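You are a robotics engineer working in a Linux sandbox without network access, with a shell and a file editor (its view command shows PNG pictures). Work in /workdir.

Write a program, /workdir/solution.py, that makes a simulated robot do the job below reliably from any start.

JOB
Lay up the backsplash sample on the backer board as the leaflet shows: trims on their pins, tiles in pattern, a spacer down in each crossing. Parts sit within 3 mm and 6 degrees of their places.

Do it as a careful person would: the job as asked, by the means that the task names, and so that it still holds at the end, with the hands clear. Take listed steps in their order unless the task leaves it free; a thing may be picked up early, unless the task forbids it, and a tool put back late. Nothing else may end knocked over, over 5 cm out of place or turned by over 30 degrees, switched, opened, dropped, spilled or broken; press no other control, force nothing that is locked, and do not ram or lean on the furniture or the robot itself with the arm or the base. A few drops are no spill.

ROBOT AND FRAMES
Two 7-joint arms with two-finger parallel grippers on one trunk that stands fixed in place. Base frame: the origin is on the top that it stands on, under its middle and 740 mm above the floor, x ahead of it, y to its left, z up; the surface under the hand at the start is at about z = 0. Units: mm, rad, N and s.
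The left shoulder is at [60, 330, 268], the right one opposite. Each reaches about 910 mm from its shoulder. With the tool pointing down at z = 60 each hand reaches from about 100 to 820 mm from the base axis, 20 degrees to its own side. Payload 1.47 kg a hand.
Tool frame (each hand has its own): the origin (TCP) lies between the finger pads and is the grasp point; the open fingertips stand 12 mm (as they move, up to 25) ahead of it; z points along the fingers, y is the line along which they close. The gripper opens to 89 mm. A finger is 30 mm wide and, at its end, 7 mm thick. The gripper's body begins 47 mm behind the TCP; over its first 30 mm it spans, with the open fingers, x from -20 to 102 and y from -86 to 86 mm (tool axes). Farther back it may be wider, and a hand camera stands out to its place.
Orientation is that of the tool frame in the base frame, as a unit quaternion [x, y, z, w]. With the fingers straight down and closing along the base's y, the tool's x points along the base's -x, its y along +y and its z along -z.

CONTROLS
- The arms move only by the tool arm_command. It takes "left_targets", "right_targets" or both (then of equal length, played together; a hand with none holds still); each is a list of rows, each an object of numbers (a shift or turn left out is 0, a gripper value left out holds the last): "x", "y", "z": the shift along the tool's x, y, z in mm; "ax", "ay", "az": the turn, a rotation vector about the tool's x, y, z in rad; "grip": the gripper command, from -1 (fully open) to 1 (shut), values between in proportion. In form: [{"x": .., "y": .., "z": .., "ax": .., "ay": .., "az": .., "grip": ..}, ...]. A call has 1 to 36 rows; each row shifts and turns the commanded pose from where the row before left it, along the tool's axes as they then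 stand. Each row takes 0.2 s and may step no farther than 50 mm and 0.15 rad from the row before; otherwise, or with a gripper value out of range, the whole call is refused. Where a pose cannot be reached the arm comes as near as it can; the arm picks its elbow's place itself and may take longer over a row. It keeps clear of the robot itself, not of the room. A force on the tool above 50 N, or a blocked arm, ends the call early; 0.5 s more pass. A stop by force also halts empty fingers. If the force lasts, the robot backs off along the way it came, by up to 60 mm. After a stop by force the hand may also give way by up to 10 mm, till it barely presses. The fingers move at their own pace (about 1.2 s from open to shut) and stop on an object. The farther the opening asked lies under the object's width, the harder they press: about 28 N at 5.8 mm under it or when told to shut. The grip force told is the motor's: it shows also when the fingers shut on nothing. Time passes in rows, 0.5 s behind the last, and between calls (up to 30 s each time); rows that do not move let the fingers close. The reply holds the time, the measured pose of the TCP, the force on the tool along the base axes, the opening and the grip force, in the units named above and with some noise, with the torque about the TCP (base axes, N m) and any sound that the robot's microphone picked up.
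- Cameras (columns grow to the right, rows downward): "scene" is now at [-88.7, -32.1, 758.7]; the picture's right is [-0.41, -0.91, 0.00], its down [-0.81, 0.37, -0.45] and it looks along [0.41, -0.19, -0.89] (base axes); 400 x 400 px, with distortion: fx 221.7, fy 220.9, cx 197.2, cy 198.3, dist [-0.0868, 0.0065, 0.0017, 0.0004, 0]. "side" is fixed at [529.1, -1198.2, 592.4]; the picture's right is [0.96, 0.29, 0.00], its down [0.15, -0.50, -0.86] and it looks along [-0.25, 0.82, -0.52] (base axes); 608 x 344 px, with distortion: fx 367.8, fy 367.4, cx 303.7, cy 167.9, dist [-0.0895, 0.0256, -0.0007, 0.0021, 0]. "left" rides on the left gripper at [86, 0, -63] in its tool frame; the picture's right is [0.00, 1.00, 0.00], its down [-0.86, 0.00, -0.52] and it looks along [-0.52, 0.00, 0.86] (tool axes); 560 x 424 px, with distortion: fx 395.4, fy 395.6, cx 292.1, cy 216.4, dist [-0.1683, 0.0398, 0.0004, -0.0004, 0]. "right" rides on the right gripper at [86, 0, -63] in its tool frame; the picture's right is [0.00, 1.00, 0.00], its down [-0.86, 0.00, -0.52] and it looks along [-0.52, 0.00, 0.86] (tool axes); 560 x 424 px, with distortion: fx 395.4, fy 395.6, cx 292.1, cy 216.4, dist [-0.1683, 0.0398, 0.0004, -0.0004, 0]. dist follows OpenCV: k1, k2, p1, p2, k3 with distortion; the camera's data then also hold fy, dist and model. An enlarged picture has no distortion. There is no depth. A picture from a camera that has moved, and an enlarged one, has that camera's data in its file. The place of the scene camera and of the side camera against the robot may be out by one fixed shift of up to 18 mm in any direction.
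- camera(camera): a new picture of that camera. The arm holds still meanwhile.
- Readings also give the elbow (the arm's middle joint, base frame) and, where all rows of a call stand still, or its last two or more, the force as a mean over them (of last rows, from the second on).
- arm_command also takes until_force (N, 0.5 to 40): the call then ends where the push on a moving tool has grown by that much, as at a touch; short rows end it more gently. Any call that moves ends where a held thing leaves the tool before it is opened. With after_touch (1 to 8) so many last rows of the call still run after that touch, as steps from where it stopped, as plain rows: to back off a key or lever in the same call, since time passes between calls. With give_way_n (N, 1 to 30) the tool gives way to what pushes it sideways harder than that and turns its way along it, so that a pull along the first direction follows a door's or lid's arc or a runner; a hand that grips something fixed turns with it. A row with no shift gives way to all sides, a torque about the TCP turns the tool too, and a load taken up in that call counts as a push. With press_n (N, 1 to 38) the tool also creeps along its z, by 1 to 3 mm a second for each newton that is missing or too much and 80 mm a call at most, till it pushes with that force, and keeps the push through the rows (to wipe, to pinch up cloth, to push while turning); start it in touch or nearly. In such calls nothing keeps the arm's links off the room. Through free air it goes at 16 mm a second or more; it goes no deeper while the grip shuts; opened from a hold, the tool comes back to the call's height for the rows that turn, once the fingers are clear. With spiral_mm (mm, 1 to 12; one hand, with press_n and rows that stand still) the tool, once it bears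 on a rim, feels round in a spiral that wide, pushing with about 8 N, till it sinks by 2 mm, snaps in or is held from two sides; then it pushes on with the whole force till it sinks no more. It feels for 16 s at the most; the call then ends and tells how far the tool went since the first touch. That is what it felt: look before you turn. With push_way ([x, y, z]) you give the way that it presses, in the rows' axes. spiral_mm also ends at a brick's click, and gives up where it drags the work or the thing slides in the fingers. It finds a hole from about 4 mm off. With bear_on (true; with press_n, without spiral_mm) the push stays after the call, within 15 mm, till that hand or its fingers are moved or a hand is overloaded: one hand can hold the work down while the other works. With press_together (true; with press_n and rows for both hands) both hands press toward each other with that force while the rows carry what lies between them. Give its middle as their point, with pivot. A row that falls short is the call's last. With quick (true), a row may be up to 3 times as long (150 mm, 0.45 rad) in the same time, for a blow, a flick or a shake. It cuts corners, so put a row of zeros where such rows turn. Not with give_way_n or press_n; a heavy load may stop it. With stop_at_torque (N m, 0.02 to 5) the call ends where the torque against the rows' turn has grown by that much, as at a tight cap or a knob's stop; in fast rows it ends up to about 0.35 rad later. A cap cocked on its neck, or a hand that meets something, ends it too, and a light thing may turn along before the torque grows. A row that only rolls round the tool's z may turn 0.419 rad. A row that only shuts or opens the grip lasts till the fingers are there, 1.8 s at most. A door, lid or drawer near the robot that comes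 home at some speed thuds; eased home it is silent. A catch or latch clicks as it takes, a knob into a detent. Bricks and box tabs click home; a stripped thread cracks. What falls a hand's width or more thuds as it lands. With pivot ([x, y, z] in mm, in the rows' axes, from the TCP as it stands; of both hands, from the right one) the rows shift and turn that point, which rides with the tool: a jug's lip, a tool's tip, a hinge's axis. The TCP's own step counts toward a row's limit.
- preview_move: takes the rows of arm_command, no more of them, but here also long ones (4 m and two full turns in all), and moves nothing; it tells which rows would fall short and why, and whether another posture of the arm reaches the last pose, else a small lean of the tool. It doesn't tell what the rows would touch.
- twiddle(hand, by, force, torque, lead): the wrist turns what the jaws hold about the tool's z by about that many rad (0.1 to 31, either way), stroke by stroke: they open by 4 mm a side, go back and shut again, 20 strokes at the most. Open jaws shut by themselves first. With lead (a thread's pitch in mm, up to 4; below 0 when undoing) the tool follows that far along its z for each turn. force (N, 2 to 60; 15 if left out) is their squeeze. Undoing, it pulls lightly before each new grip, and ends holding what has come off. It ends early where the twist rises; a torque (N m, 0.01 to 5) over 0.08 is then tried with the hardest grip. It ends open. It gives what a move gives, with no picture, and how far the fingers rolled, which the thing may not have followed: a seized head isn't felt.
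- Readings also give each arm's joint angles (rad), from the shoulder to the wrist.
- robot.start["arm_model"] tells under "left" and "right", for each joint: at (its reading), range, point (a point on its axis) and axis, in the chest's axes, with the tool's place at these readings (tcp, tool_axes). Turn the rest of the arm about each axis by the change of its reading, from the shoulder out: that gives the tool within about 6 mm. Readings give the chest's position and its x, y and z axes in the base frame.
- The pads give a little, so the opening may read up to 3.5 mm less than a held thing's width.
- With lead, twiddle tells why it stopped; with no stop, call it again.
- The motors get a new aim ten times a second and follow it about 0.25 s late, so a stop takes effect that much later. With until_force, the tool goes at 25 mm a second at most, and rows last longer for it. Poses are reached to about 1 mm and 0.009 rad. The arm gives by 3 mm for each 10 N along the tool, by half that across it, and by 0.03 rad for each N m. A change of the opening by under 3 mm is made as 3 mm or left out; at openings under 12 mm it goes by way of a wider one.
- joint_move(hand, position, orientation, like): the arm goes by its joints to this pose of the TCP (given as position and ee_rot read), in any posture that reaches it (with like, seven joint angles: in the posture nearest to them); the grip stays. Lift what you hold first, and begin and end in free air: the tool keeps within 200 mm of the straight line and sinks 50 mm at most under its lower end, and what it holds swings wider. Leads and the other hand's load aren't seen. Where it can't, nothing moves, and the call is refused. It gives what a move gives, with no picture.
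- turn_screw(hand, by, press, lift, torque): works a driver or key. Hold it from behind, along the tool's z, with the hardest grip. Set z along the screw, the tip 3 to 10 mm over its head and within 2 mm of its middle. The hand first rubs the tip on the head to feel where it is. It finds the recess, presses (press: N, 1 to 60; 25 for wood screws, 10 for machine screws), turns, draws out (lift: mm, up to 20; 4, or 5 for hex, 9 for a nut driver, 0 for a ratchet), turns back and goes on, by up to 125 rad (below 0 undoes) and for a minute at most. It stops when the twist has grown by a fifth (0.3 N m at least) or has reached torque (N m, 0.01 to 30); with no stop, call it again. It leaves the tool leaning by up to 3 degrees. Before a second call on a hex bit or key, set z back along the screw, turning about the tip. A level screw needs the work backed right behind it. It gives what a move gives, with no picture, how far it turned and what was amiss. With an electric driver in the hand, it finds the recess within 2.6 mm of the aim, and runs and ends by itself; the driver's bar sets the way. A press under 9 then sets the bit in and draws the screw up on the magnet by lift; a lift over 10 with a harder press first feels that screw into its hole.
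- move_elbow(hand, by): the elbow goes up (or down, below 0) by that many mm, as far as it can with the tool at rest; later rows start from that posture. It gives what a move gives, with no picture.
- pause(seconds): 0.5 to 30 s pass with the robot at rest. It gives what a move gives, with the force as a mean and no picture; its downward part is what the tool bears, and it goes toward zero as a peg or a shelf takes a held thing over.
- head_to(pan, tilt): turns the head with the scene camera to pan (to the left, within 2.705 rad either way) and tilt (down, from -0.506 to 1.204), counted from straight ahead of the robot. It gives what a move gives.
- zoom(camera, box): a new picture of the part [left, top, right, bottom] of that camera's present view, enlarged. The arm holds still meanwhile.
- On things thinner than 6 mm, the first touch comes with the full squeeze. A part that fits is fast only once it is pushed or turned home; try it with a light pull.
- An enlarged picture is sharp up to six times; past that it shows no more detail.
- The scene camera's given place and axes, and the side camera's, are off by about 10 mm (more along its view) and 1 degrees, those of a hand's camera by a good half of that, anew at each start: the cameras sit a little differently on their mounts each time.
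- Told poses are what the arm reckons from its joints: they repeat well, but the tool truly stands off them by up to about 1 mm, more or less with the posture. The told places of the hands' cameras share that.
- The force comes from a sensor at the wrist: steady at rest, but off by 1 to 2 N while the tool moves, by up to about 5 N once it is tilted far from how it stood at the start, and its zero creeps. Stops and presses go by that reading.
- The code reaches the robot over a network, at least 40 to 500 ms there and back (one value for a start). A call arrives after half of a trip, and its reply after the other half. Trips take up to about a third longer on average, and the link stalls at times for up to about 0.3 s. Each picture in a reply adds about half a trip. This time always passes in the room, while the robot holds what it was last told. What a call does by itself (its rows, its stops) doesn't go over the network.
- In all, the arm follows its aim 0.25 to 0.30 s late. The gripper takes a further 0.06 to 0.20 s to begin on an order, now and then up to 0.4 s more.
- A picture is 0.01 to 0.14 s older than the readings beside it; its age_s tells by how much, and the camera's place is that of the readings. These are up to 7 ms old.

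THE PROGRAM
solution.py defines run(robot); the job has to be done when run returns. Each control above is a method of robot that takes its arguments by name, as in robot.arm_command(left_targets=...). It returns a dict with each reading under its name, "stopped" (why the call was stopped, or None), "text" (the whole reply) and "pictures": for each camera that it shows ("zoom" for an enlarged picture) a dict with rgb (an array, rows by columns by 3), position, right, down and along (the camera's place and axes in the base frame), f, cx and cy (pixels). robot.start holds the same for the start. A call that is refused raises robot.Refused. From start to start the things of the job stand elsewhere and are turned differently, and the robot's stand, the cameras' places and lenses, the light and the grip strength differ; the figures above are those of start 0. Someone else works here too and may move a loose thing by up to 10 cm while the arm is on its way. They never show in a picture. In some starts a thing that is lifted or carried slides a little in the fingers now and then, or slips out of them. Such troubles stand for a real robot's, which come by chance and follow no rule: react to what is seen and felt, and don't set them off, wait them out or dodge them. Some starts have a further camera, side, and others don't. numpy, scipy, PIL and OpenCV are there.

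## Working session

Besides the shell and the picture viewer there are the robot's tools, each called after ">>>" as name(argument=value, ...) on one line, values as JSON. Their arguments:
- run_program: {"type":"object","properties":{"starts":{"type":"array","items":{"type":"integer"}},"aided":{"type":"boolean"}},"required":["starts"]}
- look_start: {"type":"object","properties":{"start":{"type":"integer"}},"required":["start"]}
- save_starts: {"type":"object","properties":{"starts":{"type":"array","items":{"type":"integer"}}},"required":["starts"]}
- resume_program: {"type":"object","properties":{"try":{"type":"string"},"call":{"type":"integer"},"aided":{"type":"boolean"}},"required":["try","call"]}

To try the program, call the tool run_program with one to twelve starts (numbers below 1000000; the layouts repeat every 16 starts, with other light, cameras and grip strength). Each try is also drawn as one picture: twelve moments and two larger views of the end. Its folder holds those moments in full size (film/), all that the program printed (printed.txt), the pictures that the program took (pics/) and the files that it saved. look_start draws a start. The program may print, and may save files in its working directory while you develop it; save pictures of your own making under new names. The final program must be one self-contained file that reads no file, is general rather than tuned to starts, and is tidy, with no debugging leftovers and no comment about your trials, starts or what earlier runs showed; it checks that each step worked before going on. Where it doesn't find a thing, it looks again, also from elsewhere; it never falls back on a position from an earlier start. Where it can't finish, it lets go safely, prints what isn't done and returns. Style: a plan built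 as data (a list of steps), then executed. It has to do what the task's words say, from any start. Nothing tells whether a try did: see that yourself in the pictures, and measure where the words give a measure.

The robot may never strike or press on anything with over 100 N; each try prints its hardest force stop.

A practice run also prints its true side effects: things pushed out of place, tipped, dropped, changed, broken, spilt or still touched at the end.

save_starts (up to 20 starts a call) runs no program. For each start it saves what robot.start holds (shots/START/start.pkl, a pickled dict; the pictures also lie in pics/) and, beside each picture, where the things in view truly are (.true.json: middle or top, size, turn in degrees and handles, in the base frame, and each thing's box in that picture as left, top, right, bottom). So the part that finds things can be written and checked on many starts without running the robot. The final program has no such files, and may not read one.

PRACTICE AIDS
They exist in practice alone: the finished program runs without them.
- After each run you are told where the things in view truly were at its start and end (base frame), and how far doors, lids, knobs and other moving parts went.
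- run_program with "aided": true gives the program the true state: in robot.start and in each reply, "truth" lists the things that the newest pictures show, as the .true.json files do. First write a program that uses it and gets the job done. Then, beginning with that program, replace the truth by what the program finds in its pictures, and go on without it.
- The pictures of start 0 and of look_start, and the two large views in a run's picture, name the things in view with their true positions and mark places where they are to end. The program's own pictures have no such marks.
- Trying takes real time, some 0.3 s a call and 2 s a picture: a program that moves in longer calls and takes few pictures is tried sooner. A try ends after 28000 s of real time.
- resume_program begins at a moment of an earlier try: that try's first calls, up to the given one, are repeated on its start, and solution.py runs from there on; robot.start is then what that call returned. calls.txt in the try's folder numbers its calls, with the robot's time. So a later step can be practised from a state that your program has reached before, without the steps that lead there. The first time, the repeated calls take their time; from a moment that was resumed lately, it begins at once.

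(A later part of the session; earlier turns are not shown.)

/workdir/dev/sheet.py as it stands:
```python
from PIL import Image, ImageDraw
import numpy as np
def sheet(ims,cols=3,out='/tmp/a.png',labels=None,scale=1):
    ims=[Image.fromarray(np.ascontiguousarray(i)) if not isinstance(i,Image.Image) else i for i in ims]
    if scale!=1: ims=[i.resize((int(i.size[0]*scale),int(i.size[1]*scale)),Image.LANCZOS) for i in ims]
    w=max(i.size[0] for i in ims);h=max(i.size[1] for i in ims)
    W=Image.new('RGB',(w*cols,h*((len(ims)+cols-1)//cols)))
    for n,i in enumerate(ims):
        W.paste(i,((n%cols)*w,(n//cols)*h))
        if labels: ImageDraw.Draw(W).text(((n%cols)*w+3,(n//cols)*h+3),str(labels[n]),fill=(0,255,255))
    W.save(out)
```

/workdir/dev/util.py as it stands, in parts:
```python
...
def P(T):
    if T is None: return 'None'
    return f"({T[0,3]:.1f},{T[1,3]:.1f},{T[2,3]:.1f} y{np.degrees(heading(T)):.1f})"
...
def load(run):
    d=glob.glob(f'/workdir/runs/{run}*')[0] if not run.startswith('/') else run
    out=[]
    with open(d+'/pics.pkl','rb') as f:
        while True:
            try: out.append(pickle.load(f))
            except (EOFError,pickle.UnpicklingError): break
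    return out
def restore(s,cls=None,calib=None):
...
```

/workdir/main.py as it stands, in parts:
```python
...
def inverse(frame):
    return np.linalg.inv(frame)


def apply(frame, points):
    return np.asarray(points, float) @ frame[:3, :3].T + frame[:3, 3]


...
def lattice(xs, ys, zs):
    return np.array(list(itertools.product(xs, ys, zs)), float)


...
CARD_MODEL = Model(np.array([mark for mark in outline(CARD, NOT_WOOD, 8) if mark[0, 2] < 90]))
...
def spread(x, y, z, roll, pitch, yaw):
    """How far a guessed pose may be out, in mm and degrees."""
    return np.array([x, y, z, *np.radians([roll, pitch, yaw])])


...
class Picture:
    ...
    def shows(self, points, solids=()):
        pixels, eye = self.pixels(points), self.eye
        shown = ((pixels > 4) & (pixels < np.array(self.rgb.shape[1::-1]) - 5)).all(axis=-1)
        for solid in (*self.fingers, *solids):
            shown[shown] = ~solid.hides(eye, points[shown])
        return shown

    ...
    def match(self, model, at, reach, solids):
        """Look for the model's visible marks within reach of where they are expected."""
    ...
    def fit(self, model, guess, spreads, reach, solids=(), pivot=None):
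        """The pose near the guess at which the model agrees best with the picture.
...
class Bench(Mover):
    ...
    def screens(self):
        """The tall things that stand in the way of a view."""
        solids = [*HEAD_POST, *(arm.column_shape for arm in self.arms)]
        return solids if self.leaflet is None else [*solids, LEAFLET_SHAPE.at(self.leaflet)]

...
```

```bash
cd /workdir; for r in 0 100 103; do echo == $r; dev/L 010_start$r | grep "=====\|SETBACK\|REFUSED\|PREVIEW\|move_aside\|drag" | sed 's/carry_out =====//' | cut -c1-130; done; grep -h STOP runs/010_start103/log.txt | grep -v "changed by as much" | sed 's/ q \[[^]]*\]//' | cut -c1-260
```

```text
== 0
[ 64.9 c32] REFUSED joint_move it found no way there; nothing moved
[ 64.9 c33] REFUSED joint_move it found no way there; nothing moved
[ 68.1 c36] REFUSED joint_move it found no way there; nothing moved
[ 159.8 c77]  left trim: (-169.3,3.3,12.0 y90.2) misfit 0.27
[ 193.3 c97]  right trim: (169.4,3.6,12.0 y89.9) misfit 0.64
[ 224.0 c117] SETBACK the white tile came to lie askew
[ 259.5 c141] SETBACK the white tile does not lie where it was put
[ 261.6 c142] move_aside -> False
[ 273.4 c152] drag [16. -0.29] -> True (249.6,-164.7,12.0 y-92.0)
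[ 273.4 c152] drag_clear -> True
[ 306.1 c175] SETBACK the white tile does not lie where it was put
[ 308.4 c176] move_aside -> False
[ 320.5 c186] drag [16. -0.26] -> True (248.8,-164.5,12.0 y-91.1)
[ 320.5 c186] drag_clear -> True
[ 360.7 c213]  row 1, left white tile: (-108.7,-69.9,12.0 y-0.2) misfit 0.45 [cpu 2.65]
[ 400.6 c235] SETBACK the white tile came to lie askew
[ 425.8 c253] SETBACK the white tile came to lie askew
[ 460.8 c278] SETBACK the white tile does not lie where it was put
[ 463.1 c279] move_aside -> False
[ 474.4 c289] drag [16. -0.2] -> True (245.4,-380.3,12.0 y-90.4)
[ 474.4 c289] drag_clear -> True
[ 507.8 c312] SETBACK the white tile does not lie where it was put
[ 510.2 c313] move_aside -> False
[ 521.4 c323] drag [16. -0.22] -> True (245.4,-380.0,12.0 y-90.6)
[ 521.4 c323] drag_clear -> True
[ 545.7 c341] SETBACK the white tile came to lie askew
[ 585.6 c371]  row 1, right white tile: (106.9,-70.6,12.0 y0.2) misfit 1.43 [cpu 3.74]
[ 643.6 c405]  row 1, middle green tile: (0.1,-70.2,12.0 y0.1) misfit 0.28
[ 691.9 c438]  row 2, left green tile: (-108.6,-16.2,12.0 y-0.1) misfit 0.70
[ 752.0 c472]  row 2, right green tile: (108.6,-16.4,12.0 y0.7) misfit 0.83
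[ 795.6 c500]  row 2, middle white tile: (0.7,-16.0,12.0 y0.1) misfit 0.74
[ 827.3 c519] SETBACK the blue liner came to lie askew
[ 870.6 c552]  row 3, left blue liner: (-107.7,30.3,12.0 y-0.0) misfit 0.58 [cpu 1.97]
[ 899.3 c571] SETBACK the blue liner came to lie askew
[ 924.2 c589] SETBACK there is no way to push the blue liner home
[ 949.4 c603] move_aside -> True
[ 977.8 c623] SETBACK the blue liner came to lie askew
[1021.4 c655]  row 3, right blue liner: (107.1,29.9,12.0 y0.1) misfit 1.27 [cpu 3.12]
[1058.8 c676] SETBACK the blue liner came to lie askew
[1095.9 c703]  row 3, middle blue liner: (0.1,30.7,12.0 y0.3) misfit 0.26 [cpu 1.39]
[1134.4 c725] SETBACK the white tile came to lie askew
[1174.6 c755] SETBACK the white tile is off its place
[1176.7 c756] move_aside -> False
[1188.5 c766] drag [16. -0.26] -> True (392.4,-168.6,10.9 y-92.0 tilt-1.0,0.1)
[1188.5 c766] drag_clear -> True
[1230.2 c797]  row 4, left white tile: (-106.8,75.9,12.0 y0.2) misfit 1.56 [cpu 3.54]
[1279.0 c828]  row 4, right white tile: (107.9,76.2,12.0 y0.2) misfit 0.54
[1318.6 c852] SETBACK the green tile came to lie askew
[1358.0 c881] SETBACK the green tile is off its place
[1360.1 c882] move_aside -> False
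[1371.6 c892] drag [15.99 -0.44] -> True (390.3,-277.7,12.0 y-91.3)
[1371.6 c892] drag_clear -> True
[1405.8 c914] SETBACK the green tile came to lie askew
[1431.0 c932] SETBACK the green tile came to lie askew
[1476.6 c963]  row 4, middle green tile: (1.2,76.0,12.0 y0.2) misfit 1.39 [cpu 5.87]
[1476.6 c963] move_aside -> False
[1476.6 c963] drag_clear -> False
[1476.6 c963] SETBACK no spacer can be brought to its place
[1478.7 c964] move_aside -> False
[1478.7 c964] drag_clear -> False
[1478.7 c964] SETBACK no spacer can be brought to its place
[1478.7 c964] move_aside -> False
[1478.7 c964] drag_clear -> False
[1478.7 c964] SETBACK no spacer can be brought to its place
[1478.7 c964] move_aside -> False
[1478.7 c964] drag_clear -> False
[1478.7 c964] SETBACK no spacer can be brought to its place
[1478.7 c964] move_aside -> False
[1478.7 c964] drag_clear -> False
[1478.7 c964] SETBACK no spacer can be brought to its place
[1478.7 c964] move_aside -> False
[1478.7 c964] drag_clear -> False
[1478.7 c964] SETBACK no spacer can be brought to its place
[1478.7 c964] move_aside -> False
[1478.7 c964] drag_clear -> False
[1478.7 c964] SETBACK no spacer can be brought to its place
[1478.7 c964] move_aside -> False
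[1478.7 c964] drag_clear -> False
[1478.7 c964] SETBACK no spacer can be brought to its place
[1478.7 c964]  left spacer over row 1: FAILED no spacer can be brought to its place
== 100
[ 148.2 c79] SETBACK the trim is not where it was
[ 175.5 c99]  left trim: (-169.4,3.3,12.0 y90.1) misfit 0.33
[ 201.2 c118]  right trim: (169.6,3.4,12.0 y90.0) misfit 0.45
[ 231.3 c144] SETBACK the white tile does not lie where it was put
[ 232.7 c145] move_aside -> False
[ 241.3 c155] drag [16. -0.01] -> True (260.4,-181.6,12.0 y-88.8)
[ 241.3 c155] drag_clear -> True
[ 264.8 c177] SETBACK the white tile does not lie where it was put
[ 266.2 c178] move_aside -> False
[ 274.9 c188] drag [16. -0.03] -> True (258.3,-181.5,12.0 y-89.3)
[ 274.9 c188] drag_clear -> True
[ 292.5 c205] SETBACK the white tile came to lie askew
[ 317.8 c229] SETBACK the white tile does not lie where it was put
[ 319.2 c230] move_aside -> False
[ 334.0 c244] SETBACK no steady way to a part was found
[ 334.0 c244] move_aside -> False
[ 341.9 c254] drag [16. 0.06] -> True (259.1,-181.9,12.0 y-90.5)
[ 341.9 c254] drag_clear -> True
[ 384.5 c286]  row 1, left white tile: (-109.6,-70.1,12.0 y-0.2) misfit 1.40 [cpu 4.06]
[ 416.1 c309] SETBACK the white tile came to lie askew
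[ 445.6 c339]  row 1, right white tile: (109.3,-70.5,12.0 y0.2) misfit 1.24 [cpu 1.16]
[ 488.2 c373]  row 1, middle green tile: (0.7,-70.1,12.0 y0.1) misfit 0.73
[ 524.1 c405]  row 2, left green tile: (-107.5,-15.9,12.0 y0.2) misfit 0.76
[ 573.9 c440]  row 2, right green tile: (108.2,-15.8,12.0 y0.5) misfit 0.51
[ 601.9 c460] SETBACK the white tile came to lie askew
[ 621.2 c478] SETBACK the white tile came to lie askew
[ 649.5 c507] SETBACK the white tile is off its place
[ 650.7 c508] move_aside -> False
[ 659.0 c518] drag [16. 0.] -> True (311.6,-290.8,12.0 y-90.0)
[ 659.0 c518] drag_clear -> True
[ 690.3 c545]  row 2, middle white tile: (-0.9,-15.7,12.0 y0.2) misfit 0.88 [cpu 3.23]
[ 729.6 c578]  row 3, left blue liner: (-107.9,30.3,12.0 y0.3) misfit 0.39 [cpu 1.05]
[ 755.7 c600] SETBACK the blue liner came to lie askew
[ 777.4 c621] SETBACK the blue liner came to lie askew
[ 809.1 c654]  row 3, right blue liner: (107.3,30.7,12.0 y0.1) misfit 0.96 [cpu 2.20]
[ 842.8 c682]  row 3, middle blue liner: (0.4,29.8,12.0 y0.0) misfit 0.85
[ 878.6 c713]  row 4, left white tile: (-107.0,76.7,12.0 y0.0) misfit 1.19
[ 908.7 c735] SETBACK the white tile came to lie askew
[ 928.7 c754] SETBACK the white tile came to lie askew
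[ 946.9 c772] SETBACK the white tile came to lie askew
[ 976.9 c801]  row 4, right white tile: (107.0,76.5,12.0 y-0.0) misfit 1.25 [cpu 3.01]
[1016.4 c833]  row 4, middle green tile: (0.9,76.7,12.0 y-0.2) misfit 0.86
[1036.2 c850]  left spacer over row 1: (-53.4,-43.1,12.0 y1.1) misfit 0.69
[1036.2 c850] move_aside -> False
[1036.2 c850] drag_clear -> False
[1036.2 c850] SETBACK no spacer can be brought to its place
[1037.6 c851] move_aside -> False
[1037.6 c851] drag_clear -> False
[1037.6 c851] SETBACK no spacer can be brought to its place
[1037.6 c851] move_aside -> False
[1037.6 c851] drag_clear -> False
[1037.6 c851] SETBACK no spacer can be brought to its place
[1037.6 c851] move_aside -> False
[1037.6 c851] drag_clear -> False
[1037.6 c851] SETBACK no spacer can be brought to its place
[1037.6 c851] move_aside -> False
[1037.6 c851] drag_clear -> False
[1037.6 c851] SETBACK no spacer can be brought to its place
[1037.6 c851] move_aside -> False
[1037.6 c851] drag_clear -> False
[1037.6 c851] SETBACK no spacer can be brought to its place
[1037.6 c851] move_aside -> False
[1037.6 c851] drag_clear -> False
[1037.6 c851] SETBACK no spacer can be brought to its place
[1037.6 c851] move_aside -> False
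[1037.6 c851] drag_clear -> False
[1037.6 c851] SETBACK no spacer can be brought to its place
[1037.6 c851]  right spacer over row 1: FAILED no spacer can be brought to its place
== 103
[ 113.7 c58] SETBACK the trim is not where it was
[ 147.2 c81]  left trim: (-169.0,2.5,12.0 y90.0) misfit 0.67
[ 172.8 c100]  right trim: (169.4,3.3,12.0 y89.9) misfit 0.35
[ 183.8 c106] PREVIEW left hand would fall short: row 19 (row 19: the arm would meet the other arm; short by 13.0 mm and 0.0 rad; 
[ 188.5 c108] PREVIEW left hand would fall short: row 19 (row 19: the arm would meet the other arm; short by 13.0 mm and 0.0 rad; 
[ 191.1 c110] PREVIEW left hand would fall short: row 19 (row 19: the arm would meet the other arm; short by 16.0 mm and 0.052 rad
[ 196.5 c112] PREVIEW left hand would fall short: row 22 (row 22: the arm would meet the other arm; short by 4.0 mm and 0.07 rad; 
[ 201.9 c114] PREVIEW left hand would fall short: row 19 (row 19: the arm would meet the other arm; short by 16.0 mm and 0.052 rad
[ 204.9 c116] PREVIEW left hand would fall short: row 35, 36 (row 35: the arm would meet the other arm; short by 18.0 mm and 0.017
[ 208.1 c118] PREVIEW left hand would fall short: row 30 (row 30: the arm would meet the other arm; short by 13.0 mm and 0.122 rad
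[ 212.8 c120] PREVIEW left hand would fall short: row 28 (row 28: the arm would meet the other arm; short by 12.0 mm and 0.105 rad
[ 233.4 c133] move_aside -> True
[ 234.6 c135] PREVIEW left hand would fall short: row 14 (row 14: the arm would meet the other arm; short by 15.0 mm and 0.052 rad
[ 236.7 c137] PREVIEW left hand would fall short: row 19 (row 19: the arm would meet the other arm; short by 14.0 mm and 0.0 rad; 
[ 238.9 c139] PREVIEW left hand would fall short: row 23 (row 23: the arm would meet the other arm; short by 16.0 mm and 0.14 rad;
[ 240.9 c141] PREVIEW left hand would fall short: row 28 (row 28: the arm would meet the other arm; short by 15.0 mm and 0.122 rad
[ 243.2 c143] PREVIEW left hand would fall short: row 14 (row 14: the arm would meet the other arm; short by 15.0 mm and 0.035 rad
[ 246.2 c148] PREVIEW left hand would fall short: row 14 (row 14: the arm would meet the other arm; short by 15.0 mm and 0.052 rad
[ 247.5 c150] PREVIEW left hand would fall short: row 23 (row 23: the arm would meet the other arm; short by 15.0 mm and 0.122 rad
[ 248.7 c152] PREVIEW left hand would fall short: row 14 (row 14: the arm would meet the other arm; short by 15.0 mm and 0.052 rad
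[ 276.5 c175] SETBACK the white tile is off its place
[ 278.0 c176] move_aside -> False
[ 279.6 c178] REFUSED joint_move it found no way there; nothing moved
[ 279.6 c179] REFUSED joint_move it found no way there; nothing moved
[ 283.5 c184] REFUSED joint_move it found no way there; nothing moved
[ 283.5 c185] REFUSED joint_move it found no way there; nothing moved
[ 291.3 c191] SETBACK the left hand did not get where it was sent
[ 292.8 c193] PREVIEW left hand would fall short: row 6 (row 6: the arm would meet the other arm; short by 7.0 mm and 0.0 rad; no 
[ 295.0 c196] PREVIEW left hand would fall short: row 20, 21, 22, 23, 24, 25 (row 20: the arm would meet the other arm; short by 1
[ 298.3 c201] PREVIEW left hand would fall short: row 7 (row 7: the arm would meet the other arm; short by 5.0 mm and 0.087 rad; n
[ 298.3 c202] REFUSED joint_move it found no way there; nothing moved
[ 327.9 c227]  row 1, left white tile: (-108.2,-69.6,12.0 y-0.4) misfit 0.38 [cpu 2.46]
[ 369.3 c253] SETBACK the white tile came to lie askew
[ 402.4 c285]  row 1, right white tile: (108.6,-70.4,12.0 y0.5) misfit 0.68 [cpu 1.09]
[ 414.3 c290] PREVIEW right hand would fall short: row 30 (row 30: the arm would meet the robot's body; short by 7.0 mm and 0.0 ra
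[ 436.3 c298] PREVIEW left hand would fall short: row 15, 16, 17, 18 (row 15: the arm would meet the other arm; short by 3.0 mm an
[ 466.9 c314] SETBACK the right hand did not get where it was sent
[ 472.3 c319] PREVIEW right hand would fall short: row 14 (row 14: the arm would meet the robot's body; short by 7.0 mm and 0.0 ra
[ 475.4 c324] PREVIEW right hand would fall short: row 14 (row 14: the arm would meet the robot's body; short by 7.0 mm and 0.0 ra
[ 516.7 c354]  row 1, middle green tile: (0.7,-70.1,12.0 y-0.2) misfit 0.76 [cpu 2.83]
[ 541.8 c373] SETBACK the green tile came to lie askew
[ 569.4 c397] SETBACK the green tile does not lie where it was put
[ 571.2 c398] move_aside -> False
[ 594.7 c412] SETBACK the left hand did not get where it was sent
[ 618.8 c426] SETBACK the left hand did not get where it was sent
[ 657.1 c456]  row 2, left green tile: (-107.5,-15.8,12.0 y0.2) misfit 0.68 [cpu 2.83]
[ 708.8 c489]  row 2, right green tile: (108.3,-16.1,12.0 y-0.0) misfit 0.42
[ 727.4 c501] SETBACK the right hand did not get where it was sent
[ 763.5 c532] SETBACK the white tile is off its place
[ 764.9 c533] move_aside -> False
[ 774.0 c543] drag [15.99 0.55] -> True (275.3,-385.9,12.0 y-86.4)
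[ 774.0 c543] drag_clear -> True
[ 802.7 c569]  row 2, middle white tile: (1.5,-15.8,12.0 y-0.2) misfit 1.48 [cpu 2.74]
[ 833.8 c593] SETBACK the blue liner does not lie where it was put
[ 835.5 c594] move_aside -> False
[ 836.7 c597] SETBACK the blue liner is not where it was
[ 839.7 c599] move_aside -> False
[ 842.8 c602] SETBACK the blue liner is not where it was
[ 845.8 c604] move_aside -> False
[ 849.0 c607] SETBACK the blue liner is not where it was
[ 852.0 c609] move_aside -> False
[ 855.1 c612] SETBACK the blue liner is not where it was
[ 858.1 c614] move_aside -> False
[ 870.8 c621] SETBACK the blue liner is not where it was
[ 873.8 c623] move_aside -> False
[ 876.9 c626] SETBACK the blue liner is not where it was
[ 880.0 c628] move_aside -> False
[ 910.6 c648] SETBACK the left hand did not get where it was sent
[ 910.6 c648]  row 3, left blue liner: FAILED the left hand did not get where it was sent [cpu 9.50]
[ 466.9 c314]    . arm_c r 29 (287.8,-389.0,70.7 y-125.2) w 41.6 F [0.3, 0.0, -0.2]  STOP stopped in row 23 (right hand): the held thing left the tool; the commanded pose is now the measured one 
[ 618.8 c426]    . arm_c l 36 (214.4,-104.5,70.7 y-58.0) w 41.6 F [0.1, 0.1, -0.1]  STOP stopped in row 9 (left hand): the held thing left the tool; the commanded pose is now the measured one 
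[ 727.4 c501]    . arm_c r 27 (342.1,-143.7,71.2 y97.2) w 41.6 F [0.0, -0.1, 0.1]  STOP stopped in row 12 (right hand): the held thing left the tool; the commanded pose is now the measured one 
```

View /workdir/runs/010_start103/film.png

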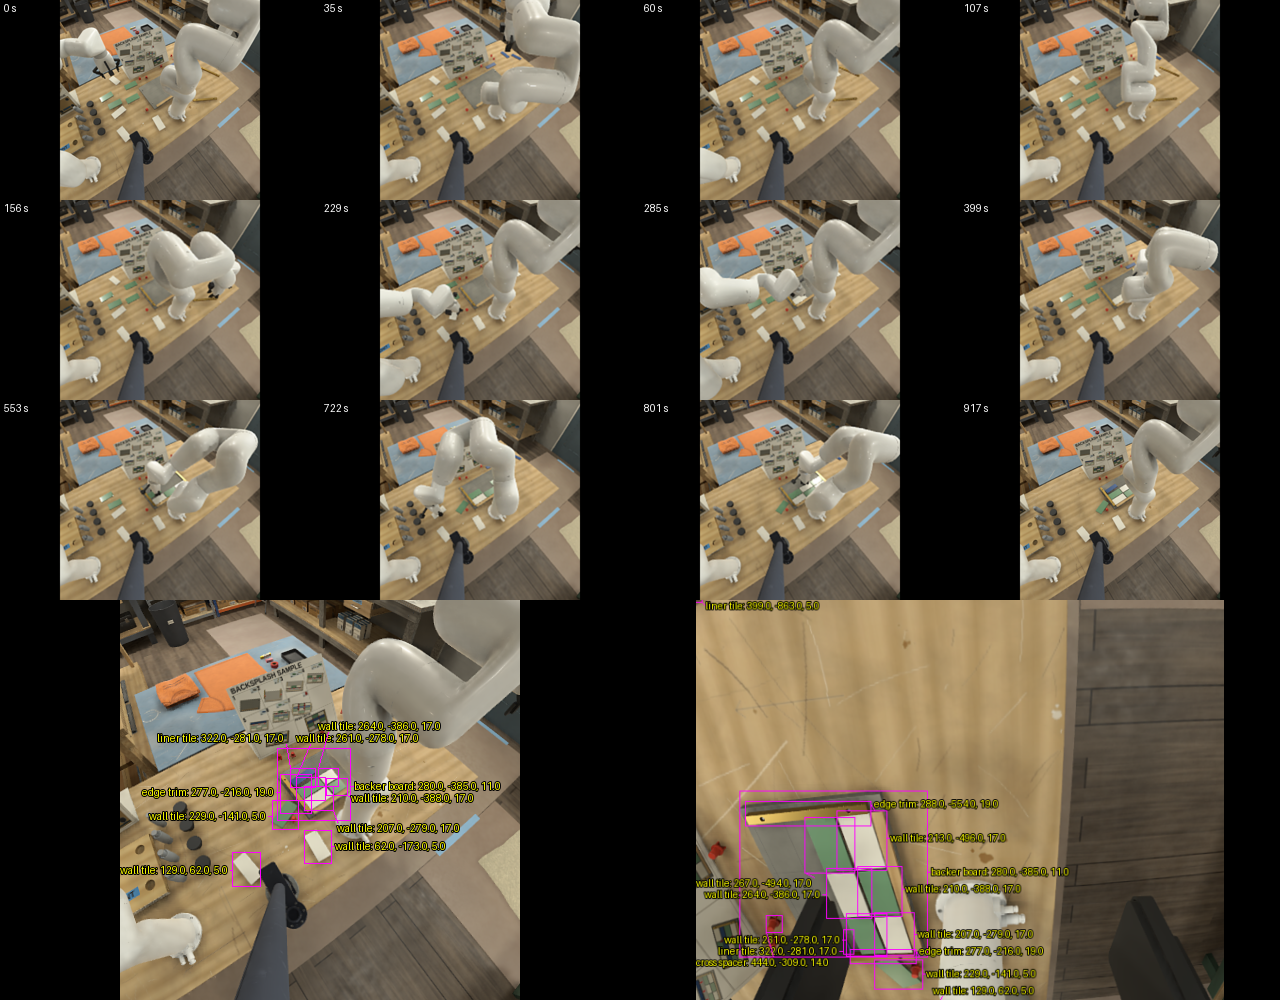

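```bash
cd /workdir; grep find_leaflet runs/010_start*/log.txt | cut -c1-120; cat > /tmp/t1.py <<'E'
import sys; sys.path.insert(0,'/workdir/dev')
from util import *
from PIL import Image
fs=sorted(glob.glob('/workdir/runs/010_start103/film/*.png'))
sheet([Image.open(f).crop((80,40,280,240)) for f in fs],6,labels=[f[-10:] for f in fs],scale=1.3)
S=load('010_start103')
for s in S[3:]:
    b,pic=restore(s)
    pts=apply(b.leaflet,lattice(np.linspace(-210,210,15),(0,),(0,)))
    if pic.shows(pts,b.screens()[:-1]).mean()>0.3:
        f=pic.fit(CARD_MODEL,b.leaflet,spread(10,10,0.3,0.1,0.1,4),20,b.screens()[:-1]); print(s['n'],s['t'],P(inverse(b.leaflet)@f.at),f.hits,f.match.in_view,end=' | ')
E
python3 /tmp/t1.py
```

```text
runs/010_start0/log.txt:[  40.1 c19] find_leaflet (14.5,209.7,0.0 y1.2) [cpu 0.14]
runs/010_start100/log.txt:[  38.5 c21] find_leaflet (3.7,197.9,0.0 y-0.0) [cpu 0.18]
runs/010_start103/log.txt:[  39.1 c18] find_leaflet (12.2,228.9,0.2 y-1.6) [cpu 0.10]Traceback (most recent call last):
  File "/tmp/t1.py", line 9, in <module>
    pts=apply(b.leaflet,lattice(np.linspace(-210,210,15),(0,),(0,)))
  File "/workdir/main.py", line 55, in apply
    return np.asarray(points, float) @ frame[:3, :3].T + frame[:3, 3]
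                                       ~~~~~^^^^^^^^
TypeError: 'NoneType' object is not subscriptable
```

View /tmp/a.png

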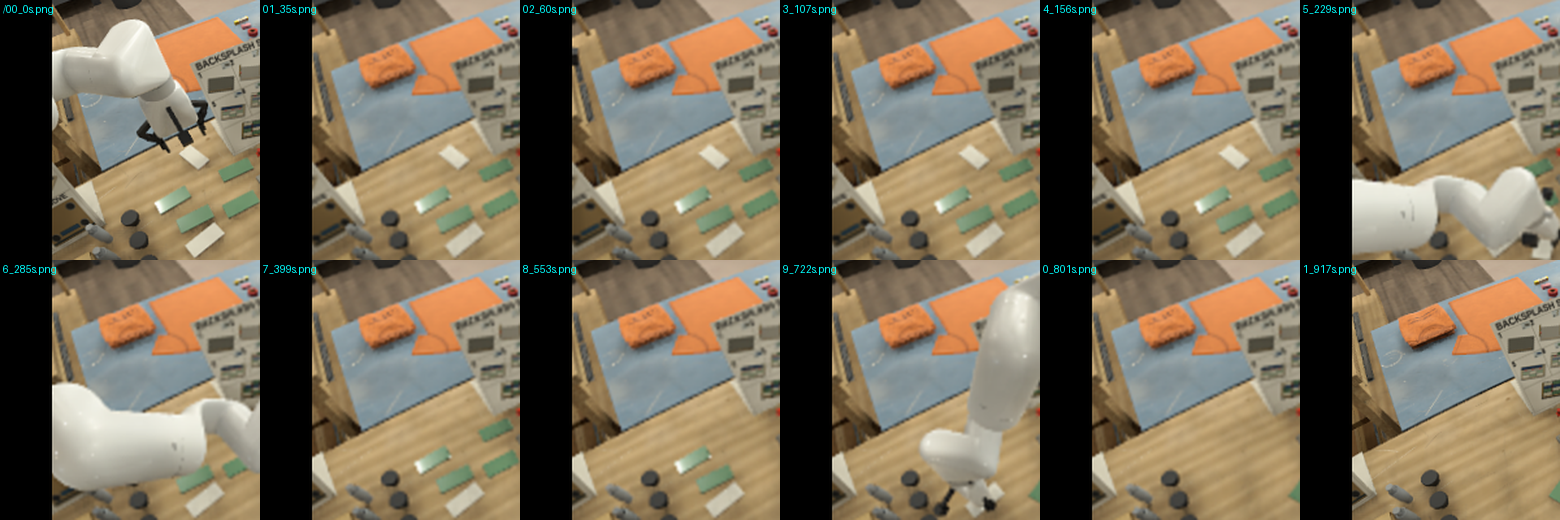

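```bash
cd /workdir; sed -i 's/for s in S\[3:\]:/for s in [s for s in S if s["leaflet"] is not None]:/; s/crop((80,40,280,240))/crop((190,50,340,200))/; s/scale=1.3/scale=1.7/' /tmp/t1.py; python3 /tmp/t1.py
```

```text
8 51.3 (-0.4,2.0,0.0 y0.4) 29 34 | 9 62.2 (7.9,0.3,-0.0 y-0.4) 56 62 | 10 71.3 (0.0,-10.6,-0.0 y-0.0) 23 24 | 14 82.7 (-4.4,3.4,0.0 y0.3) 16 16 | 17 103.8 (-3.2,-2.3,0.0 y-0.3) 22 45 | 63 469.8 (-5.6,2.1,0.0 y0.5) 46 49 | 102 730.0 (-0.0,1.0,0.0 y0.1) 28 36 | 119 807.6 (1.3,0.2,0.0 y0.3) 25 25 | 120 810.8 (2.5,1.4,0.0 y0.2) 23 23 | 125 839.7 (0.0,-0.1,-0.0 y0.3) 44 46 | 127 845.8 (0.0,0.0,0.0 y0.3) 43 45 | 129 852.0 (0.0,-0.2,-0.0 y0.3) 44 46 | 131 858.1 (0.0,-0.2,-0.0 y0.3) 43 45 | 134 873.8 (0.0,-0.2,-0.0 y0.3) 41 43 | 136 880.0 (-0.0,0.1,0.0 y0.3) 44 46 | 
```

View /tmp/a.png

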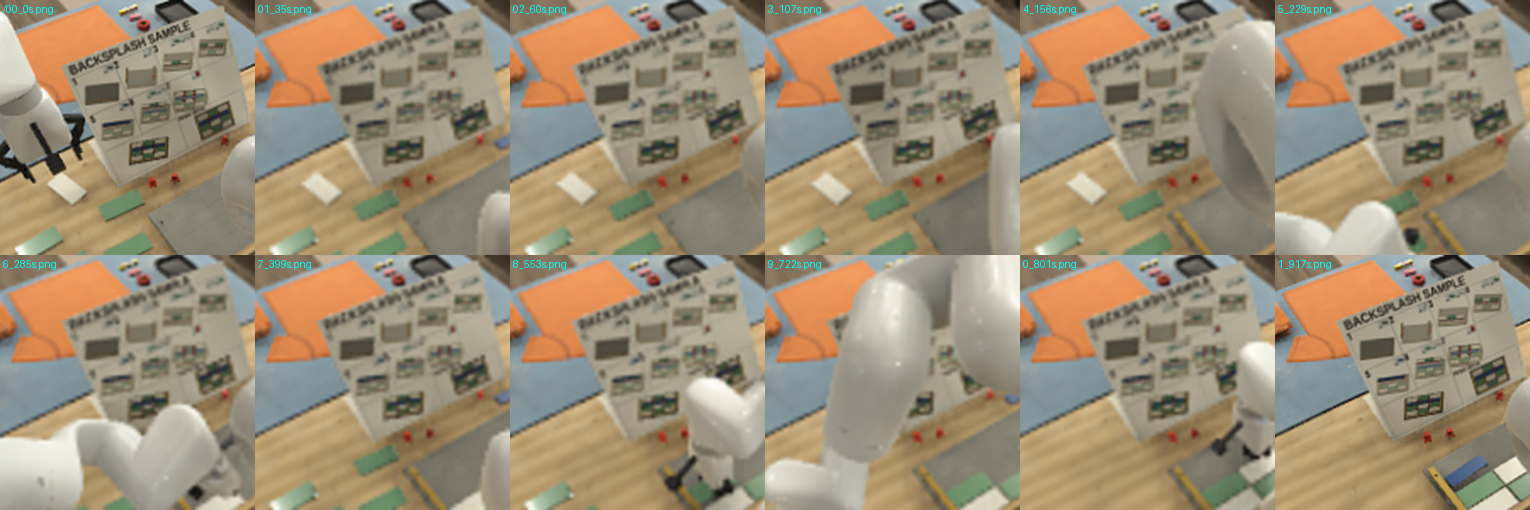

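```bash
cd /workdir; cat > /tmp/t1.py <<'E'
import sys; sys.path.insert(0,'/workdir/dev')
from util import *
from PIL import Image
fs=sorted(glob.glob('/workdir/runs/010_start103/film/*.png'))
sheet([Image.open(f).crop((0,100,200,400)) for f in fs],6,labels=[f[-10:] for f in fs],scale=1.25)
ims=[]
for n in range(16):
    f=f'/workdir/shots/{n}/pics/000_scene.png'
    ims.append(Image.open(glob.glob(f'/workdir/shots/{n}/pics/*scene.png')[0]))
sheet(ims,4,'/tmp/b.png',labels=range(16))
E
python3 /tmp/t1.py; V=1 dev/L 010_start103 0 40 | grep " \. " | head -20
```

```text
[ 1.5 c1] . arm_c l 4 (457.7,-66.8,349.0 y180.0) w 88.9 F [-0.1, 0.4, -0.7] 
[ 2.5 c2] . arm_c r 1 (186.8,-709.6,350.0 y180.0) w 88.9 F [-0.1, -0.1, 0.0] 
[ 5.6 c3] . joint r 0 (25.2,-728.5,400.0 y-95.2) w 88.9 F [0.1, -0.2, 0.0] dq 0.11 
[ 8.0 c4] . joint l 0 (499.9,531.8,383.5 y-42.7 tilt0.6,2.2) w 88.9 F [-0.3, 0.0, 0.4] dq 0.10 
[ 11.1 c5] . joint l 0 (26.4,728.8,399.7 y94.6) w 88.9 F [0.4, 0.1, -0.1] dq 0.07 
[ 13.3 c6] . joint l 0 (365.2,582.6,383.5 y3.1) w 88.9 F [0.1, 0.2, -0.1] dq 0.02 
[ 16.1 c7] . joint l 0 (436.7,229.2,367.3 y-88.4) w 88.9 F [0.2, 0.1, -0.3] dq 0.01 
[ 18.2 c8] . joint l 0 (191.4,-29.8,350.1 y-179.9) w 88.9 F [0.1, 0.0, 0.1] dq 0.02 
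[ 24.4 c10] . joint l 0 (288.6,-240.6,350.0 y60.0) w 88.9 F [-0.9, -0.1, -0.2] dq 0.05 
[ 27.8 c12] . joint l 0 (597.4,199.4,386.0 y71.7) w 88.9 F [0.3, -0.2, 0.1] dq 0.01 
[ 29.9 c13] . joint l 0 (421.7,642.0,404.9 y83.7) w 88.9 F [-0.3, 0.0, 0.1] dq 0.11 
[ 32.6 c14] . joint l 0 (26.2,728.5,400.1 y94.6) w 88.9 F [0.2, 0.0, 0.1] dq 0.06 
[ 35.3 c15] . joint r 0 (274.6,-515.1,349.6 y-124.3) w 88.9 F [-0.2, -0.1, 0.1] dq 0.00 
[ 39.1 c17] . joint r 0 (343.2,-310.6,350.5 y42.2) w 88.9 F [-0.3, 0.1, 0.1] dq 0.02 
```

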